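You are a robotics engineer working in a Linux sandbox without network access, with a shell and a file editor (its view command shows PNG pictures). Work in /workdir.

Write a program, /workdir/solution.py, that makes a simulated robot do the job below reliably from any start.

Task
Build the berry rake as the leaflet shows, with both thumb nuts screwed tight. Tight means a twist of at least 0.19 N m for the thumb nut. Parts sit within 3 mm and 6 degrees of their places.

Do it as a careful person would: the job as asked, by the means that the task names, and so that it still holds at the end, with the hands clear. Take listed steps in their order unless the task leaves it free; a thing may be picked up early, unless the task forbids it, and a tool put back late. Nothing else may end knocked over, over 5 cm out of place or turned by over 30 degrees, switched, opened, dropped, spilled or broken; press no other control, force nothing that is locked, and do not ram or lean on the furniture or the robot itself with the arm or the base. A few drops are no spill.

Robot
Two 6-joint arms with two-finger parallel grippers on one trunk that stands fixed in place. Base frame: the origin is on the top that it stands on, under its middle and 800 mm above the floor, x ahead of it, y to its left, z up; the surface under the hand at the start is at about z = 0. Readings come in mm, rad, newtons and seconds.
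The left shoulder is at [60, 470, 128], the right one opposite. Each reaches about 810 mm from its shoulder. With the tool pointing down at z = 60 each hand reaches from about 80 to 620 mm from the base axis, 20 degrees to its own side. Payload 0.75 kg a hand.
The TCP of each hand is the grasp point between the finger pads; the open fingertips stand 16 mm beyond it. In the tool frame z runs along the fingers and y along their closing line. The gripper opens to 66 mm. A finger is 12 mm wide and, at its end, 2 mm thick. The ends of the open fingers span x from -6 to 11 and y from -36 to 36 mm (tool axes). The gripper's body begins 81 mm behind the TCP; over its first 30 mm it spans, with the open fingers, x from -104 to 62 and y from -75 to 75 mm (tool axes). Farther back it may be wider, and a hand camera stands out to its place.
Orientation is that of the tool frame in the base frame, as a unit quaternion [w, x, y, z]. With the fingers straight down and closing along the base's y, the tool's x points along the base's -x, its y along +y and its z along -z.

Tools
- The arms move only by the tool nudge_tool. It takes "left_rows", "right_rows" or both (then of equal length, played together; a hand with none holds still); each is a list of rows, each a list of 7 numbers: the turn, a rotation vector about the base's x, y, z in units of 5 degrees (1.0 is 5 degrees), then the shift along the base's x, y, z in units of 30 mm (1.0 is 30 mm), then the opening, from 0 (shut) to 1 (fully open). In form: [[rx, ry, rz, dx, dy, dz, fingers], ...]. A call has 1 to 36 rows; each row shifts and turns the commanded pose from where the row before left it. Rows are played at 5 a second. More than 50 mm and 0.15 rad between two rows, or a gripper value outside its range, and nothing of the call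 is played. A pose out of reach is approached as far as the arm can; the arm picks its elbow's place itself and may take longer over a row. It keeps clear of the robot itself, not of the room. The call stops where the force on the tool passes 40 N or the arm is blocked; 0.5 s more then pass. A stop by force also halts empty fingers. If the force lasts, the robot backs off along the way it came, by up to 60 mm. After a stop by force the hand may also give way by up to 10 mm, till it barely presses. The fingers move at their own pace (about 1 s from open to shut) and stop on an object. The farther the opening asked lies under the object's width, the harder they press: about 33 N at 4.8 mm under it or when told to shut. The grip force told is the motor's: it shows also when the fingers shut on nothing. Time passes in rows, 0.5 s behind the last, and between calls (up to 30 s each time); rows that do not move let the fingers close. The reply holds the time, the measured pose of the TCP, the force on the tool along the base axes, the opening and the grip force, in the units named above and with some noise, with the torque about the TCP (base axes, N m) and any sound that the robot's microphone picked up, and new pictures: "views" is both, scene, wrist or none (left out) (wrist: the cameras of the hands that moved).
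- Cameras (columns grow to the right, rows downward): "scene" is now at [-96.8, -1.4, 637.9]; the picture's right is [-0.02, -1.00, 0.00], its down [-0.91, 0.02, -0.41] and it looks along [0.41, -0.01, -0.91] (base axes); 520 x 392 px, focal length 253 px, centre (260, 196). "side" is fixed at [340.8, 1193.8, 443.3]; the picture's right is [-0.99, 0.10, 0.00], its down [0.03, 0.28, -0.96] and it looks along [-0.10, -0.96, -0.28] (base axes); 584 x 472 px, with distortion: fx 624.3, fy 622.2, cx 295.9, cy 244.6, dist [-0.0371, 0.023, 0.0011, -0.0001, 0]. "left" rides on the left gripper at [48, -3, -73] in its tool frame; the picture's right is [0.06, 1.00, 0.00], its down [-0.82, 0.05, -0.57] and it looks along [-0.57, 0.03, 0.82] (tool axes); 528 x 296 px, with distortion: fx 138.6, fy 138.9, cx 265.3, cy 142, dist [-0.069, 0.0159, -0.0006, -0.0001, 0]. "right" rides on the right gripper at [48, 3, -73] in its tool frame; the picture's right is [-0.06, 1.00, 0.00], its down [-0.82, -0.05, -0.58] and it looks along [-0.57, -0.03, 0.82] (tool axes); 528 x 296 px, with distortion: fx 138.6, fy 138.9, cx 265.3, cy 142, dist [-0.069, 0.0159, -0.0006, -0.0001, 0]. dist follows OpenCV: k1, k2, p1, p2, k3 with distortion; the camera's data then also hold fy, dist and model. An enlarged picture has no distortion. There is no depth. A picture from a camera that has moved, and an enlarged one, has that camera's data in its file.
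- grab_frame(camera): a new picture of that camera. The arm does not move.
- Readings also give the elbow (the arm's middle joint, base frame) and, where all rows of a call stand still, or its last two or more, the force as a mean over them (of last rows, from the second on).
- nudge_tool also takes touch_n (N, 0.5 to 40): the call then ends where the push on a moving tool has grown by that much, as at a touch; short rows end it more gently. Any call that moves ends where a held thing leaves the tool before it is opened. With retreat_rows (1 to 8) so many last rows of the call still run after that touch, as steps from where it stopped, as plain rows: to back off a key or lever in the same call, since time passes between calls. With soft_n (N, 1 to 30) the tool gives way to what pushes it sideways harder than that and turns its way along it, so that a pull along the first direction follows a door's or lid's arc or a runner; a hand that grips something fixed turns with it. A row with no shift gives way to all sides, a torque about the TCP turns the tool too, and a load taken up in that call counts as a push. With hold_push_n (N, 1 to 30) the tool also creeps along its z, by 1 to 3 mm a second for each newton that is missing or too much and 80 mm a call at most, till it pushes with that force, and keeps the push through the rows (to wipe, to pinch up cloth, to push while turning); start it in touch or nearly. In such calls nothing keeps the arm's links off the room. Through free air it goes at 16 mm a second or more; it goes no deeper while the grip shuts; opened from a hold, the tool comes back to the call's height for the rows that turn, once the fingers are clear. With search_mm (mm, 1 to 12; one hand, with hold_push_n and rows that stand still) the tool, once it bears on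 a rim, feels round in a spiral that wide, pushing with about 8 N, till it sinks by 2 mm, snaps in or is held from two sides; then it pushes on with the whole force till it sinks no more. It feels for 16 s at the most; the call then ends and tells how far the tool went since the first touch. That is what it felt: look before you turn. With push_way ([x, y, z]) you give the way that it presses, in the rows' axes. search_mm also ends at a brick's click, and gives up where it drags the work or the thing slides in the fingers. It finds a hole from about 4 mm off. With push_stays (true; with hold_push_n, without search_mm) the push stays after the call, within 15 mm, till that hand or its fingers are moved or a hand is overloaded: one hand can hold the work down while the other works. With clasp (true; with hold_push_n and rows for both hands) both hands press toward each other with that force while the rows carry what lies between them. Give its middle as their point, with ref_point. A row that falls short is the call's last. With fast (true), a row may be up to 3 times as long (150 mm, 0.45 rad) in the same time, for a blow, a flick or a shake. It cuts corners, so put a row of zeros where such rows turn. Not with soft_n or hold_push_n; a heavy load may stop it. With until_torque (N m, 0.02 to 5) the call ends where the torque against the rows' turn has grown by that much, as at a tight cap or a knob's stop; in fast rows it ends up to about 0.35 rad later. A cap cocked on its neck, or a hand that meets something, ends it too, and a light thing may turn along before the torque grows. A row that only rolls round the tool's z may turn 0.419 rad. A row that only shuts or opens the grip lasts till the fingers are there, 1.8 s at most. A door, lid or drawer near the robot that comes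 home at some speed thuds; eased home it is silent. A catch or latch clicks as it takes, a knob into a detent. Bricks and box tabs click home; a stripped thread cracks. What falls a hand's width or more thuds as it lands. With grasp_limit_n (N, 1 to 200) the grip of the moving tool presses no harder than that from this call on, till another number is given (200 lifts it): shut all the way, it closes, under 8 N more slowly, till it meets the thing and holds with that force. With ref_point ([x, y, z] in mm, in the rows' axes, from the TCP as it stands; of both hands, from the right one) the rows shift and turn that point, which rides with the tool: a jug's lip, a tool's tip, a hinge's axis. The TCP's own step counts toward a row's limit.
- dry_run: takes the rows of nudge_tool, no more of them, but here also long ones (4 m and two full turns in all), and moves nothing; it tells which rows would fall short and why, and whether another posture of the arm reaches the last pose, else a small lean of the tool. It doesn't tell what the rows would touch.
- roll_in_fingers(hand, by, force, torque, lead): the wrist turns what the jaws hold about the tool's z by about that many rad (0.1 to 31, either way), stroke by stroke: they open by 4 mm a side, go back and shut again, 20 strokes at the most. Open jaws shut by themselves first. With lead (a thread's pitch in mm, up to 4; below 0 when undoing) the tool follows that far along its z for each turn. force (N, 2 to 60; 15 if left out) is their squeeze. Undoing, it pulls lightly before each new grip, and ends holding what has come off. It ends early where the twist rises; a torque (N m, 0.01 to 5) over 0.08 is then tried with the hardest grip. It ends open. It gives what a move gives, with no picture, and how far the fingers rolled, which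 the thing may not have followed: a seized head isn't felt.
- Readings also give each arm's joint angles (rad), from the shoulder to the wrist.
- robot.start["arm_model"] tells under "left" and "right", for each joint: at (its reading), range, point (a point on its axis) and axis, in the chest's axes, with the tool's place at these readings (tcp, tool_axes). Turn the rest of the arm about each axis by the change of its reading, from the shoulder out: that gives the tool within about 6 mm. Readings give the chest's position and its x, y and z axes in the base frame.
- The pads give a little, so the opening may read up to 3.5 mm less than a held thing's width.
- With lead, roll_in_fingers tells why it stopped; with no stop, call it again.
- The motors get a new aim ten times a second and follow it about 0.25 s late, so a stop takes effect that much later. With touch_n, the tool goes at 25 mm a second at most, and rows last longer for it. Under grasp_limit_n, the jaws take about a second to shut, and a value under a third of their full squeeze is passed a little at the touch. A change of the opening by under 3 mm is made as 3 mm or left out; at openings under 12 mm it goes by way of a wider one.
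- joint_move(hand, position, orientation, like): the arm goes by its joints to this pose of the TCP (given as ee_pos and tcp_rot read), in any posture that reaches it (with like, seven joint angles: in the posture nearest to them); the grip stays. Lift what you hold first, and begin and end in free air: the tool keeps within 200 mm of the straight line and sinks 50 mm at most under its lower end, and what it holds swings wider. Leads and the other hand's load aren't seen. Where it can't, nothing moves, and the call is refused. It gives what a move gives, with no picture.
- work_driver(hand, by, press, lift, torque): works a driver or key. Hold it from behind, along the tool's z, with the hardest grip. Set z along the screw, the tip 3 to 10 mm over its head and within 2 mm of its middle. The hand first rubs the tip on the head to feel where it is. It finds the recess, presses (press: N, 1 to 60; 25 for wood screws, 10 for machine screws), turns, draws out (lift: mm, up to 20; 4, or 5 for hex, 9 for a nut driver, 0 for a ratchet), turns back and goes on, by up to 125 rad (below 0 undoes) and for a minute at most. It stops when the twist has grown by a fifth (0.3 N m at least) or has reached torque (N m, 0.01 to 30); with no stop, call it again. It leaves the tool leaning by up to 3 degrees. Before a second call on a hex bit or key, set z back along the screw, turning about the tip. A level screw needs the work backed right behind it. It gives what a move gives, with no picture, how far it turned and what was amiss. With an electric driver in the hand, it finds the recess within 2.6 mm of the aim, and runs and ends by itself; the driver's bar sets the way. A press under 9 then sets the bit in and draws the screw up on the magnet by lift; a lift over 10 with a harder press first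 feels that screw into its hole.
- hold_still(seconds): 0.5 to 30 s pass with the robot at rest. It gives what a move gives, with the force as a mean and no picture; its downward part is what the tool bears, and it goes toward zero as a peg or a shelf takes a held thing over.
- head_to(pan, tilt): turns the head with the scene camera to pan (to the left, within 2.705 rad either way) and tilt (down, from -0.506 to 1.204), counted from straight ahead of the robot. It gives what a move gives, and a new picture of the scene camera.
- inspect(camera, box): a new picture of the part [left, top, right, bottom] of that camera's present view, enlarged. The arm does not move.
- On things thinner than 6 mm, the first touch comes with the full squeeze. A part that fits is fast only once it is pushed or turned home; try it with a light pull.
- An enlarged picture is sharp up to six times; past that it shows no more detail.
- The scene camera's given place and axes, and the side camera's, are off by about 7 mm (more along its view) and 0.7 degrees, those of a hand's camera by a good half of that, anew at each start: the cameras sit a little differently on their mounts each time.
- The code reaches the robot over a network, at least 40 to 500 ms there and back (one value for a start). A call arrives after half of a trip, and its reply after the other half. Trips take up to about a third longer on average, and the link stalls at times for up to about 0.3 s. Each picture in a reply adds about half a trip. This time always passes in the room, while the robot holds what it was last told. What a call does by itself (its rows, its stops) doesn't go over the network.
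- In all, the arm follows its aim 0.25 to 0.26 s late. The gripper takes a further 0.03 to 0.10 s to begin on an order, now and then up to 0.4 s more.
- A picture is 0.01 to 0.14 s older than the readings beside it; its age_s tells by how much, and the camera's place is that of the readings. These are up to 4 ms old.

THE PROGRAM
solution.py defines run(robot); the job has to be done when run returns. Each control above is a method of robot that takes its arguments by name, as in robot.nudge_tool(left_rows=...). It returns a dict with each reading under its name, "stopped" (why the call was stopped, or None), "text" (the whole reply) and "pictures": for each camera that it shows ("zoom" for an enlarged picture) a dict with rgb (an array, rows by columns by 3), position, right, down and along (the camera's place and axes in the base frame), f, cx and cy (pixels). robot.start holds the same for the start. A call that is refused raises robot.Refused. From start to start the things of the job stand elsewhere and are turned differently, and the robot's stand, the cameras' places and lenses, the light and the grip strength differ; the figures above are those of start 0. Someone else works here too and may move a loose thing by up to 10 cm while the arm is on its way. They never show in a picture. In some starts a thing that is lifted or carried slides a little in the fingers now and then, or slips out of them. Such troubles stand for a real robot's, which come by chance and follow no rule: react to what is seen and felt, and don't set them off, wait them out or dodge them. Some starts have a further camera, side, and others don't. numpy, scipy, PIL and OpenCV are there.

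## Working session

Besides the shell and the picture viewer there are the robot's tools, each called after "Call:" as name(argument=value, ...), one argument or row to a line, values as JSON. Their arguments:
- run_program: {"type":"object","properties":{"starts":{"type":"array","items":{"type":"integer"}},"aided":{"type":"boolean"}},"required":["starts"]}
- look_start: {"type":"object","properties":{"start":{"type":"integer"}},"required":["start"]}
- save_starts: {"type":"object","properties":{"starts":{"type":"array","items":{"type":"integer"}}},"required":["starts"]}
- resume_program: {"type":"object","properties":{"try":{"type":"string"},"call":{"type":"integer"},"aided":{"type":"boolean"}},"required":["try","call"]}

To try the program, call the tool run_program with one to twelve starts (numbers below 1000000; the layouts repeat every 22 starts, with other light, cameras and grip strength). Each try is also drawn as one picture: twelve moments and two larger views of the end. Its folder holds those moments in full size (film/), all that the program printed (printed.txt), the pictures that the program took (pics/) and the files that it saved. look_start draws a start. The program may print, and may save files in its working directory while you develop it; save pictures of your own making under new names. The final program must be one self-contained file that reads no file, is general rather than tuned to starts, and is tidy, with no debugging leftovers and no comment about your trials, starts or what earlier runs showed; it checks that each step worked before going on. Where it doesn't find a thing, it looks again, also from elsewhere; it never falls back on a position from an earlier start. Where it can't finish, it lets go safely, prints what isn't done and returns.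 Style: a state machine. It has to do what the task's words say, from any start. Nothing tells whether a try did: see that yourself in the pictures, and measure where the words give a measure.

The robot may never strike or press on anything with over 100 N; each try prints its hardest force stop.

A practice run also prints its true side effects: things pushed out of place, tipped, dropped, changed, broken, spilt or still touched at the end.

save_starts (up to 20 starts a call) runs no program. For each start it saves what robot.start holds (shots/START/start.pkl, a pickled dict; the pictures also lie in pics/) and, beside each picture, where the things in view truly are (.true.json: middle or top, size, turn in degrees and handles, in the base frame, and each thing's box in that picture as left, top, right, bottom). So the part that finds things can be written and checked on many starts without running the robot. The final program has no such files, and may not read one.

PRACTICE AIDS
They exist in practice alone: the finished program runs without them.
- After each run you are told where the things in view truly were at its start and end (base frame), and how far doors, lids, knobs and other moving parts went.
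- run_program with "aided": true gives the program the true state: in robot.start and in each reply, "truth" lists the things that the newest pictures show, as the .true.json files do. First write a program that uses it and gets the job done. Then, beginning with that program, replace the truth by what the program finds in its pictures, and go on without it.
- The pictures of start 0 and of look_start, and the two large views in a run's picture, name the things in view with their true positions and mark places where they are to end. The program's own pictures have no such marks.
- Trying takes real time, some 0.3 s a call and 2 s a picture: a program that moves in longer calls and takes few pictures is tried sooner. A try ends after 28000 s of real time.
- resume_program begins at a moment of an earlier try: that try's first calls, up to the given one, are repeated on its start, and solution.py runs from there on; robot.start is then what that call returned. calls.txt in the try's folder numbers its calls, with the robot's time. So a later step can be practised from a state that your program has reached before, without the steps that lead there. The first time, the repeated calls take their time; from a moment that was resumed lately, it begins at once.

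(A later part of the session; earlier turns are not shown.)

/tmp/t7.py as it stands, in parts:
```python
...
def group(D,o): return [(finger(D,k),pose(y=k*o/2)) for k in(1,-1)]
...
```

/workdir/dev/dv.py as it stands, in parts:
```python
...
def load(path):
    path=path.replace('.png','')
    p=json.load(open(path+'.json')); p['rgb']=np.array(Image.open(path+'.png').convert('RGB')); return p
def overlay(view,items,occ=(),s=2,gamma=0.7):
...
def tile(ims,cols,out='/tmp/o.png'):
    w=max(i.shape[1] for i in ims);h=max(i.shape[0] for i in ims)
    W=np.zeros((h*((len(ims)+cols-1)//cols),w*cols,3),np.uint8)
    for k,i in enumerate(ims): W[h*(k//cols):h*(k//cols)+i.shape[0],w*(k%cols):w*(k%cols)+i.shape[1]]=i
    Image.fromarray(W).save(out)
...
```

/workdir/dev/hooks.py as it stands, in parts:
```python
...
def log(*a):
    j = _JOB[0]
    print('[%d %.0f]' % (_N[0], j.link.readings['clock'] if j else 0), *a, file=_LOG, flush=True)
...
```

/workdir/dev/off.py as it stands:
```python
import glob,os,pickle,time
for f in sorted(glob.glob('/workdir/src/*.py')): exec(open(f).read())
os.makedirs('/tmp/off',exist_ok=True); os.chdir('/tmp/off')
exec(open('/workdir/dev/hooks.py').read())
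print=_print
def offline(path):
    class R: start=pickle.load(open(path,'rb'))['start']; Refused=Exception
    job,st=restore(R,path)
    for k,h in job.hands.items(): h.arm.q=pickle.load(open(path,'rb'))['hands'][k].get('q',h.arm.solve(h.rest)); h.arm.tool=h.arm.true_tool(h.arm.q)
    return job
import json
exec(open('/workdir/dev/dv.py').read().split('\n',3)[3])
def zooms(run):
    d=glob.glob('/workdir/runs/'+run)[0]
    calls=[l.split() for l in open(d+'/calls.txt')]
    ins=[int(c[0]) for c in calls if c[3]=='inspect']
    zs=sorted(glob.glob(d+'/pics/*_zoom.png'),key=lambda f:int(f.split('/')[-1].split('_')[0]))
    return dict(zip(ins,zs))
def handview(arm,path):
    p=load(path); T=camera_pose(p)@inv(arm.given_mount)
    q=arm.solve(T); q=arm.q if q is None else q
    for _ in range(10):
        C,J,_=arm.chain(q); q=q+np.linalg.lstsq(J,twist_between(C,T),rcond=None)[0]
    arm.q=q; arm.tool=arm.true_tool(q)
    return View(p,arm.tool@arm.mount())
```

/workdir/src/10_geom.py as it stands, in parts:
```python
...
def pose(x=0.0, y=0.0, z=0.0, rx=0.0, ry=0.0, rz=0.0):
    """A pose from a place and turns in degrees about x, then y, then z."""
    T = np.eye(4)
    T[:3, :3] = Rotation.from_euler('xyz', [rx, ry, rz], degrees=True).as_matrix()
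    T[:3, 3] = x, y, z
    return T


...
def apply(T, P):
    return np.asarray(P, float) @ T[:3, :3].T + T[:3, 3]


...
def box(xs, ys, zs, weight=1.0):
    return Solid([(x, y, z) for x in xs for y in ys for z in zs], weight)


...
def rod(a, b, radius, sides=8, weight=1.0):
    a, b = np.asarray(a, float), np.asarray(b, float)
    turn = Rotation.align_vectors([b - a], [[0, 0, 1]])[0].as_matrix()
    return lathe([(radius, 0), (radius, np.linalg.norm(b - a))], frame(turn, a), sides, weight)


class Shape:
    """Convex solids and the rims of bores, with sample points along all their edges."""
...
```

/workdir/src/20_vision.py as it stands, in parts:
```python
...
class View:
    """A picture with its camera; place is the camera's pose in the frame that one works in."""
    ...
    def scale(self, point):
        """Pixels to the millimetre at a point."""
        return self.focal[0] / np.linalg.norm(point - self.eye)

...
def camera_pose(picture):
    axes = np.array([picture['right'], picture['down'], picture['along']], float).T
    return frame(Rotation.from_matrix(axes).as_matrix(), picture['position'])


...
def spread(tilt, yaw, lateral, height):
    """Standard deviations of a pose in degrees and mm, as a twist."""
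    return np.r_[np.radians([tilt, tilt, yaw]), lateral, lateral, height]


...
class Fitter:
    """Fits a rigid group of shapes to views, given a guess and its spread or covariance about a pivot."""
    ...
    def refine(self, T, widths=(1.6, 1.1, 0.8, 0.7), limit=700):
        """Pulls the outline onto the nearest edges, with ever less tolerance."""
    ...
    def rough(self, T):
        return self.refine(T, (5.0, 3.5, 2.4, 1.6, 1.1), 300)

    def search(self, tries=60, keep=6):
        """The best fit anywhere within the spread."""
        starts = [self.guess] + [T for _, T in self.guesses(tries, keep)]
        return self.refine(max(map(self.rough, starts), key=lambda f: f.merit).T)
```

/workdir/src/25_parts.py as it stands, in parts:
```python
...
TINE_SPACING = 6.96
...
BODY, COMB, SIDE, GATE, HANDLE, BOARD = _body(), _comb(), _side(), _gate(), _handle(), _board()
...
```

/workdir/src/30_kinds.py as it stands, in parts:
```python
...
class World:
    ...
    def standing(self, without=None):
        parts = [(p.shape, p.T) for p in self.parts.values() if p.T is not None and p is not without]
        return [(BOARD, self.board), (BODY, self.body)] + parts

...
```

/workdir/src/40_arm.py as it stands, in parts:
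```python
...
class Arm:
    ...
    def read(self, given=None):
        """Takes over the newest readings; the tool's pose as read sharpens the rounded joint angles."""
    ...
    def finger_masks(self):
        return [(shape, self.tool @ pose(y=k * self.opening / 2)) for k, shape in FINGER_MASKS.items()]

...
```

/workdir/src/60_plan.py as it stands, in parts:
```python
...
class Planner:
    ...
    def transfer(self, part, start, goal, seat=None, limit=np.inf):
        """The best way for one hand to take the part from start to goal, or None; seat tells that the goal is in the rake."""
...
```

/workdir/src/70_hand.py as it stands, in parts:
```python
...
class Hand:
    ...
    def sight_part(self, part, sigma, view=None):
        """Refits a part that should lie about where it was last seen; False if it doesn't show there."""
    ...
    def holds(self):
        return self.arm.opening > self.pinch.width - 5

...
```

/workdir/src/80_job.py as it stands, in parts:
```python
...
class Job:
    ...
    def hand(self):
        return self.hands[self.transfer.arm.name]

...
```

```bash
cd /workdir && sed -n 126,163p src/10_geom.py; cat dev/dv.py | head -40; cat > dev/flip1.py <<'E'
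exec(open('/workdir/dev/off.py').read())
import re
def _tines():
    t=[]
    for y in np.arange(-7,8)*TINE_SPACING:
        t+=[rod((-10.9,y,4),(-66.3,y,4),1.0,12),rod((-66.3,y,4),(-80.8,y,10.3),1.0,12)]
    return Shape([box((-10.9,10.9),(-52.7,52.7),(0,14))]+t,[((0,y,14),3.75,1) for y in (35,-35)]+[((0,y,0),3.75,-1) for y in (35,-35)],COMB.rough)
FULL=_tines(); FLIP=pose(z=14,rx=180)
data=[]
for d in sorted(glob.glob('/workdir/runs/031*')+glob.glob('/workdir/runs/027*')):
    if not os.path.exists(d+'/log.txt'): continue
    run=d.split('/')[-1]; z=zooms(run); L=open(d+'/log.txt').read().split('\n')
    for i,l in enumerate(L):
        m=re.match(r'\[(\d+) \d+\] == PICK comb',l)
        if not m: continue
        n=int(m.group(1)); job=offline(f'{d}/state_{n}.pkl'); part=job.transfer.part; part.T=job.transfer.start; hand=job.hand; arm=hand.arm
        arm.opening=35.8
        for l2 in L[i+1:]:
            if '==' in l2: break
            if 'sight_part' in l2 and ' fit ' in l2:
                k=int(l2[1:].split()[0]); v=handview(arm,z[k])
                hand.sight_part(part,spread(4,4,6,7),v)
                data.append((run,k,v,part.T,arm.finger_masks()+job.world.standing(part)))
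for run,k,v,T,hid in data:
    t=time.time()
    fs=[Fitter([v],FULL,G,spread(1.5,1,1,1),hid,apply(G,(0,0,7))).refine(G,(2.4,1.6,1.1,0.8),2000) for G in (T,T@FLIP)]
    print(run,k,'%.2f %.2f  diff %.2f n %d  t %.1f'%(fs[0].match,fs[1].match,fs[1].match-fs[0].match,fs[0].count,time.time()-t))
E
python3 dev/flip1.py
```

```text
class Shape:
    """Convex solids and the rims of bores, with sample points along all their edges."""

    def __init__(self, solids, bores=(), rough=None, step=2.5):
        self.solids, self.step = list(solids), step
        self.rough = rough or self.solids
        rows = [self._edge_rows(s) for s in self.solids if s.weight]
        rows += [self._rim_rows(*bore) for bore in bores]
        self.rows = np.vstack(rows) if rows else np.zeros((0, 14))
        corners = np.vstack([s.points for s in self.solids])
        self.low, self.high = corners.min(axis=0), corners.max(axis=0)
        self.middle = (self.low + self.high) / 2
        self.corners = np.array([(x, y, z) for x in (0, 1) for y in (0, 1) for z in (0, 1)]) * (self.high - self.low) + self.low
        cloud = np.vstack([corners, self.rows[:, :3]])
        self.cloud = cloud[np.unique(np.round(cloud / 7), axis=0, return_index=True)[1]]

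    def _edge_rows(self, solid):
        """Per sample: point, tangent, both face normals, weighted length, and whether only an outline shows it."""
        rows = []
        for a, b, n1, n2 in solid.edges:
            length = np.linalg.norm(b - a)
            count = max(1, int(round(length / self.step)))
            rest = np.r_[(b - a) / length, n1, n2, solid.weight * length / count, n1 @ n2 > 0.85]
            points = a + np.outer((np.arange(count) + 0.5) / count, b - a)
            rows.append(np.c_[points, np.tile(rest, (count, 1))])
        rows = np.vstack(rows)
        P, n1, n2 = rows[:, :3], rows[:, 6:9], rows[:, 9:12]
        out, across = unit(n1 + n2), unit(n1 - n2)
        covered = np.zeros((3, len(rows)), bool)
        for other in self.solids:
            if other is not solid:
                for k, way in enumerate((out, across, -across)):
                    covered[k] |= other.holds(P + 0.2 * way)
        free = ~covered.any(axis=0)
        crease = covered[0] & (covered[1] ^ covered[2])
        return rows[free | crease]

    @staticmethod
import json,glob,pickle,time,sys,os
from PIL import Image
for f in sorted(glob.glob('/workdir/src/[1-5]*.py')): exec(open(f).read())
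def load(path):
    path=path.replace('.png','')
    p=json.load(open(path+'.json')); p['rgb']=np.array(Image.open(path+'.png').convert('RGB')); return p
def overlay(view,items,occ=(),s=2,gamma=0.7):
    im=(255*(view.rgb/255)**gamma).astype(np.uint8); im=cv2.resize(im,None,fx=s,fy=s,interpolation=cv2.INTER_CUBIC)
    for n,(g,T) in enumerate(items):
        g=[(g,np.eye(4))] if isinstance(g,Shape) else g
        others=[(sh,TT@pl) for m,(gg,TT) in enumerate(items) if m!=n for sh,pl in ([(gg,np.eye(4))] if isinstance(gg,Shape) else gg)]
        o=Outline(view,g,T,list(occ)+others,5000)
        for u,v in o.at(T)[1]:
            cv2.circle(im,(int(((u+.5)*s-.5)*16),int(((v+.5)*s-.5)*16)),14,[(0,255,0),(0,255,255),(255,0,255)][n%3],-1,cv2.LINE_AA,4)
    return im
def tile(ims,cols,out='/tmp/o.png'):
    w=max(i.shape[1] for i in ims);h=max(i.shape[0] for i in ims)
    W=np.zeros((h*((len(ims)+cols-1)//cols),w*cols,3),np.uint8)
    for k,i in enumerate(ims): W[h*(k//cols):h*(k//cols)+i.shape[0],w*(k%cols):w*(k%cols)+i.shape[1]]=i
    Image.fromarray(W).save(out)
def tw(t): return np.r_[np.degrees(t[:3]),t[3:]].round(2)
np.set_printoptions(suppress=True,linewidth=200,precision=2)
027_start60 78 0.64 0.42  diff -0.23 n 865  t 0.1
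027_start60 80 0.53 0.33  diff -0.19 n 751  t 0.1
027_start62 77 0.63 0.41  diff -0.23 n 837  t 0.1
027_start62 79 0.55 0.31  diff -0.25 n 740  t 0.1
027_start63 77 0.61 0.46  diff -0.15 n 866  t 0.1
027_start63 80 0.61 0.37  diff -0.24 n 711  t 0.1
027_start64 79 0.62 0.47  diff -0.15 n 834  t 0.1
027_start64 81 0.62 0.42  diff -0.20 n 734  t 0.1
027_start65 77 0.61 0.43  diff -0.18 n 884  t 0.1
027_start65 79 0.58 0.35  diff -0.23 n 773  t 0.1
027_start67 77 0.52 0.41  diff -0.11 n 926  t 0.1
027_start67 80 0.59 0.44  diff -0.14 n 768  t 0.1
027_start68 77 0.64 0.43  diff -0.20 n 822  t 0.1
027_start68 80 0.62 0.37  diff -0.25 n 747  t 0.1
027_start69 79 0.68 0.59  diff -0.09 n 698  t 0.1
027_start69 81 0.63 0.53  diff -0.11 n 728  t 0.1
027_start70 78 0.68 0.43  diff -0.25 n 775  t 0.1
027_start70 81 0.61 0.33  diff -0.27 n 696  t 0.1
027_start71 80 0.03 0.03  diff -0.00 n 779  t 0.1
027_start71 93 0.52 0.37  diff -0.15 n 919  t 0.1
027_start71 95 0.49 0.36  diff -0.13 n 943  t 0.1
027_start72 80 0.66 0.39  diff -0.27 n 833  t 0.1
027_start72 83 0.55 0.33  diff -0.22 n 773  t 0.1
031_start73 79 0.76 0.53  diff -0.23 n 808  t 0.1
031_start73 81 0.70 0.44  diff -0.26 n 757  t 0.1
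031_start73 117 0.53 0.73  diff 0.19 n 741  t 0.1
031_start73 120 0.47 0.65  diff 0.18 n 717  t 0.1
031_start73 148 0.39 0.42  diff 0.03 n 806  t 0.1
031_start73 150 0.38 0.36  diff -0.03 n 768  t 0.1
031_start73 185 0.43 0.58  diff 0.16 n 760  t 0.1
031_start73 189 0.52 0.57  diff 0.05 n 505  t 0.1
031_start73 192 0.57 0.49  diff -0.08 n 403  t 0.1
031_start73 276 0.32 0.55  diff 0.23 n 806  t 0.1
031_start73 278 0.38 0.43  diff 0.06 n 703  t 0.1
031_start74 78 0.62 0.40  diff -0.22 n 813  t 0.1
031_start74 81 0.58 0.40  diff -0.19 n 735  t 0.1
031_start75 78 0.60 0.44  diff -0.16 n 839  t 0.1
031_start75 80 0.58 0.42  diff -0.16 n 736  t 0.1
031_start76 79 0.76 0.69  diff -0.07 n 793  t 0.1
031_start76 82 0.67 0.45  diff -0.22 n 738  t 0.1
031_start77 109 0.64 0.42  diff -0.21 n 825  t 0.1
031_start77 111 0.57 0.40  diff -0.17 n 726  t 0.1
031_start78 78 0.58 0.41  diff -0.17 n 842  t 0.1
031_start78 82 0.54 0.39  diff -0.14 n 765  t 0.1
031_start79 79 0.70 0.56  diff -0.14 n 806  t 0.1
031_start79 81 0.64 0.44  diff -0.20 n 750  t 0.1
031_start80 85 0.62 0.42  diff -0.21 n 854  t 0.1
031_start80 87 0.61 0.39  diff -0.21 n 742  t 0.1
031_start81 78 0.51 0.38  diff -0.12 n 913  t 0.1
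031_start81 80 0.52 0.38  diff -0.14 n 847  t 0.1
031_start82 78 0.66 0.44  diff -0.22 n 837  t 0.1
031_start82 80 0.63 0.38  diff -0.26 n 743  t 0.1
031_start83 79 0.63 0.50  diff -0.13 n 830  t 0.1
031_start83 81 0.63 0.48  diff -0.15 n 767  t 0.1
031_start84 77 0.65 0.47  diff -0.18 n 844  t 0.1
031_start84 79 0.56 0.34  diff -0.22 n 743  t 0.1
```

```bash
cd /workdir
python3 - <<'E'
s=open('dev/flip1.py').read()
s=s[:s.index('for run,k,v,T,hid in data:')]
s=s.replace("data.append((run,k,v,part.T,arm.finger_masks()+job.world.standing(part)))","data.append((run,k,v,part.T,arm.finger_masks()+job.world.standing(part)))")
s+='''
ims=[]
for run,k,v,T,hid in data:
    t=time.time()
    fs=[]
    for G in (T,T@FLIP):
        G2=Fitter([v],COMB2,G,spread(3,2,2.5,2.5),hid,apply(G,(0,0,7))).search(30,4).T
        f=Fitter([v],FULL,G2,spread(1.5,1,1,1),hid,apply(G,(0,0,7)))
        fs.append(f.refine(G2,(2.4,1.6,1.1,0.8),2000))
    d=fs[1].match-fs[0].match
    if '73' in run or d>-0.12: print(run,k,'%.2f %.2f  diff %.2f n %d  t %.1f'%(fs[0].match,fs[1].match,d,fs[0].count,time.time()-t))
    if '73' in run and k in (148,150,192,278): ims+=[overlay(v,[(FULL,f.T)],hid,1.3) for f in fs]
tile(ims,2)
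'''
s=s.replace("data=[]","COMB2=Shape(COMB.solids,[((0,y,z),3.75,k) for y in (35,-35) for z,k in ((14,1),(0,-1))],COMB.rough)\ndata=[]")
open('dev/flip2.py','w').write(s)
E
python3 dev/flip2.py
```

```text
027_start67 77 0.52 0.53  diff 0.01 n 926  t 0.4
027_start69 79 0.67 0.59  diff -0.09 n 698  t 0.4
027_start69 81 0.63 0.53  diff -0.11 n 728  t 0.4
027_start71 80 0.03 0.03  diff 0.00 n 778  t 0.4
027_start72 80 0.66 0.57  diff -0.09 n 833  t 0.4
031_start73 79 0.76 0.52  diff -0.24 n 808  t 0.4
031_start73 81 0.70 0.44  diff -0.26 n 757  t 0.4
031_start73 117 0.53 0.72  diff 0.18 n 741  t 0.4
031_start73 120 0.47 0.64  diff 0.16 n 714  t 0.4
031_start73 148 0.39 0.38  diff -0.01 n 834  t 0.4
031_start73 150 0.38 0.50  diff 0.12 n 768  t 0.4
031_start73 185 0.42 0.59  diff 0.16 n 759  t 0.4
031_start73 189 0.52 0.58  diff 0.05 n 493  t 0.3
031_start73 192 0.57 0.49  diff -0.08 n 373  t 0.3
031_start73 276 0.32 0.55  diff 0.23 n 806  t 0.4
031_start73 278 0.36 0.51  diff 0.15 n 674  t 0.4
031_start76 79 0.76 0.69  diff -0.07 n 795  t 0.3
031_start79 79 0.70 0.62  diff -0.08 n 806  t 0.4
031_start81 78 0.51 0.43  diff -0.08 n 912  t 0.4
```

View /tmp/o.png

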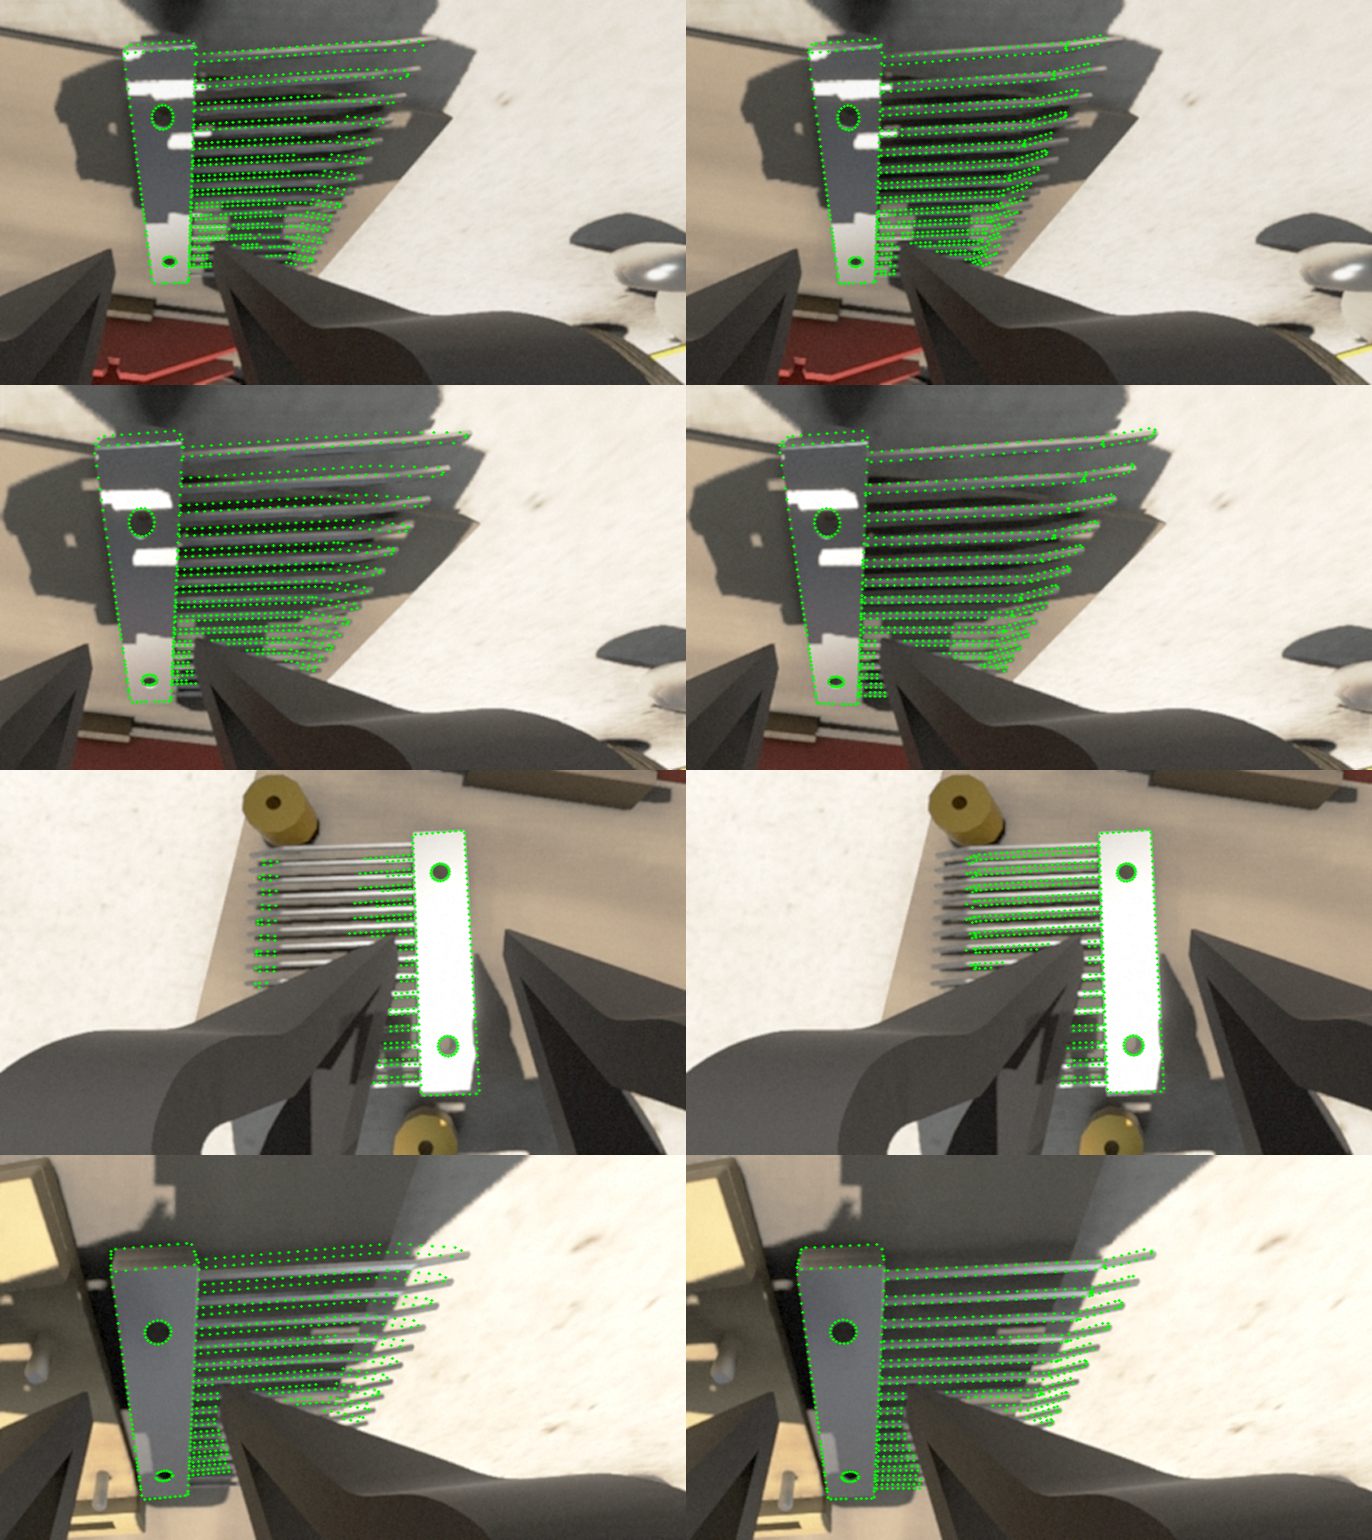

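```bash
cd /workdir && sed -i 's/for y in (35,-35)\],COMB.rough)\nFULL/X/' dev/flip2.py && python3 - <<'E'
s=open('/workdir/dev/flip2.py').read()
s=s.replace("[((0,y,0),3.75,-1) for y in (35,-35)],COMB.rough)","[((0,y,0),3.75,-1) for y in (35,-35)],COMB.rough[:1])")
s=s.replace("d>-0.12","d>-0.10")
open('/workdir/dev/flip2.py','w').write(s)
E
python3 dev/flip2.py; sed -n 171,196p src/10_geom.py; sed -n 1,13p src/10_geom.py
```

```text
027_start67 77 0.52 0.53  diff 0.01 n 926  t 0.4
027_start69 79 0.67 0.59  diff -0.09 n 698  t 0.4
027_start71 80 0.03 0.03  diff 0.00 n 778  t 0.3
027_start72 80 0.66 0.57  diff -0.09 n 833  t 0.4
031_start73 79 0.76 0.52  diff -0.24 n 808  t 0.4
031_start73 81 0.70 0.44  diff -0.26 n 757  t 0.4
031_start73 117 0.53 0.72  diff 0.18 n 741  t 0.3
031_start73 120 0.47 0.64  diff 0.16 n 714  t 0.4
031_start73 148 0.39 0.38  diff -0.01 n 834  t 0.4
031_start73 150 0.38 0.50  diff 0.12 n 768  t 0.4
031_start73 185 0.42 0.59  diff 0.16 n 759  t 0.3
031_start73 189 0.52 0.58  diff 0.05 n 493  t 0.3
031_start73 192 0.57 0.49  diff -0.08 n 373  t 0.3
031_start73 276 0.32 0.55  diff 0.23 n 806  t 0.4
031_start73 278 0.36 0.51  diff 0.15 n 674  t 0.4
031_start76 79 0.76 0.69  diff -0.07 n 795  t 0.3
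031_start79 79 0.70 0.62  diff -0.08 n 806  t 0.4
031_start81 78 0.51 0.43  diff -0.08 n 912  t 0.4
    def distance(self, P, far=30.0):
        """About how far the nearest of the points lies from the shape; below zero inside it."""
        P = P[((P > self.low - far) & (P < self.high + far)).all(axis=1)]
        if not len(P):
            return far
        return min(far, *((P @ s.planes[:, :3].T + s.planes[:, 3]).max(axis=1).min() for s in self.rough))

    def hides(self, P, eye):
        """Which of the points this shape hides from the eye, all in the shape's frame."""
        hidden = np.zeros(len(P), bool)
        near = np.flatnonzero(_pierces(np.r_[np.c_[np.eye(3), -self.high], np.c_[-np.eye(3), self.low]], P, eye, 0.0))
        for solid in self.solids:
            if len(near):
                hit = _pierces(solid.planes, P[near], eye, 0.12)
                hidden[near[hit]] = True
                near = near[~hit]
        return hidden


def _pierces(planes, P, eye, shrink):
    start = P @ planes[:, :3].T + (planes[:, 3] + shrink)
    slope = (planes[:, :3] @ eye + planes[:, 3] + shrink) - start
    slope[np.abs(slope) < 1e-9] = 1e-9
    t = -start / slope
    enter = np.maximum(np.where(slope < 0, t, 0).max(axis=1), 0)
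    return enter < np.minimum(np.where(slope > 0, t, 1).min(axis=1), 1)
from collections import namedtuple
from dataclasses import dataclass
from enum import Enum, auto
from itertools import islice

import numpy as np
import cv2
from scipy.spatial import ConvexHull
from scipy.spatial.transform import Rotation


# ---------------------------------------------------------------- poses (4 x 4, mm)
```

```bash
cd /workdir && python3 - <<'E'
s=open('/workdir/dev/flip2.py').read()
s=s[:s.index("data=[]")]
s+='''
for d in sorted(glob.glob('/workdir/runs/031*')+glob.glob('/workdir/runs/027*')):
    if not os.path.exists(d+'/log.txt'): continue
    run=d.split('/')[-1]; z=zooms(run); L=open(d+'/log.txt').read().split('\\n'); calls=open(d+'/calls.txt').read().split('\\n'); out=[]
    for i,l in enumerate(L):
        m=re.match(r'\\[(\\d+) \\d+\\] == PICK comb',l)
        if not m: continue
        n=int(m.group(1)); job=offline(f'{d}/state_{n}.pkl'); part=job.transfer.part; T=job.transfer.start
        for k in range(n-7,n+1):
            if k not in z: continue
            p=load(z[k])
            if p['position'][2]<550: continue
            v=View(p,camera_pose(p)@job.head.correction)
            if not v.holds(COMB,T) or v.scale(T[:3,3])<1.3: continue
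            hid=job.world.standing(part); fs=[]
            for G in (T,T@FLIP):
                G2=Fitter([v],COMB2,G,spread(3,2,2.5,2.5),hid,apply(G,(0,0,7))).search(30,4).T
                fs.append(Fitter([v],FULL,G2,spread(1.5,1,1,1),hid,apply(G,(0,0,7))).refine(G2,(2.4,1.6,1.1,0.8),2000))
            out.append('%d: %.2f/%+.2f'%(k,fs[0].match,fs[1].match-fs[0].match))
    print(run,out)
'''
open('/workdir/dev/flip3.py','w').write(s)
E
python3 dev/flip3.py
```

```text
027_start60 ['72: 0.70/-0.06', '73: 0.70/-0.07']
027_start62 ['72: 0.63/-0.05']
027_start63 ['72: 0.61/-0.04']
027_start64 ['74: 0.63/-0.01']
027_start65 ['72: 0.58/-0.07']
027_start67 ['72: 0.59/-0.04']
027_start68 ['72: 0.61/-0.01']
027_start69 ['75: 0.62/-0.02']
027_start70 ['73: 0.58/-0.09']
027_start71 ['75: 0.56/+0.02', '85: 0.53/+0.00', '90: 0.53/+0.01']
027_start72 ['75: 0.56/-0.05']
031_start73 ['73: 0.65/+0.07', '112: 0.49/+0.12', '143: 0.49/+0.12', '273: 0.56/+0.17']
031_start74 ['74: 0.62/-0.08']
031_start75 ['73: 0.57/-0.10']
031_start76 ['74: 0.72/-0.04', '75: 0.72/-0.05']
031_start77 ['104: 0.74/-0.05', '106: 0.75/-0.05']
031_start78 ['73: 0.71/-0.07']
031_start79 ['74: 0.64/-0.05']
031_start80 ['80: 0.49/-0.02']
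031_start81 ['74: 0.60/-0.07']
031_start82 ['73: 0.78/-0.13', '74: 0.77/-0.11']
031_start83 ['75: 0.68/-0.07']
031_start84 ['72: 0.64/-0.01']
```

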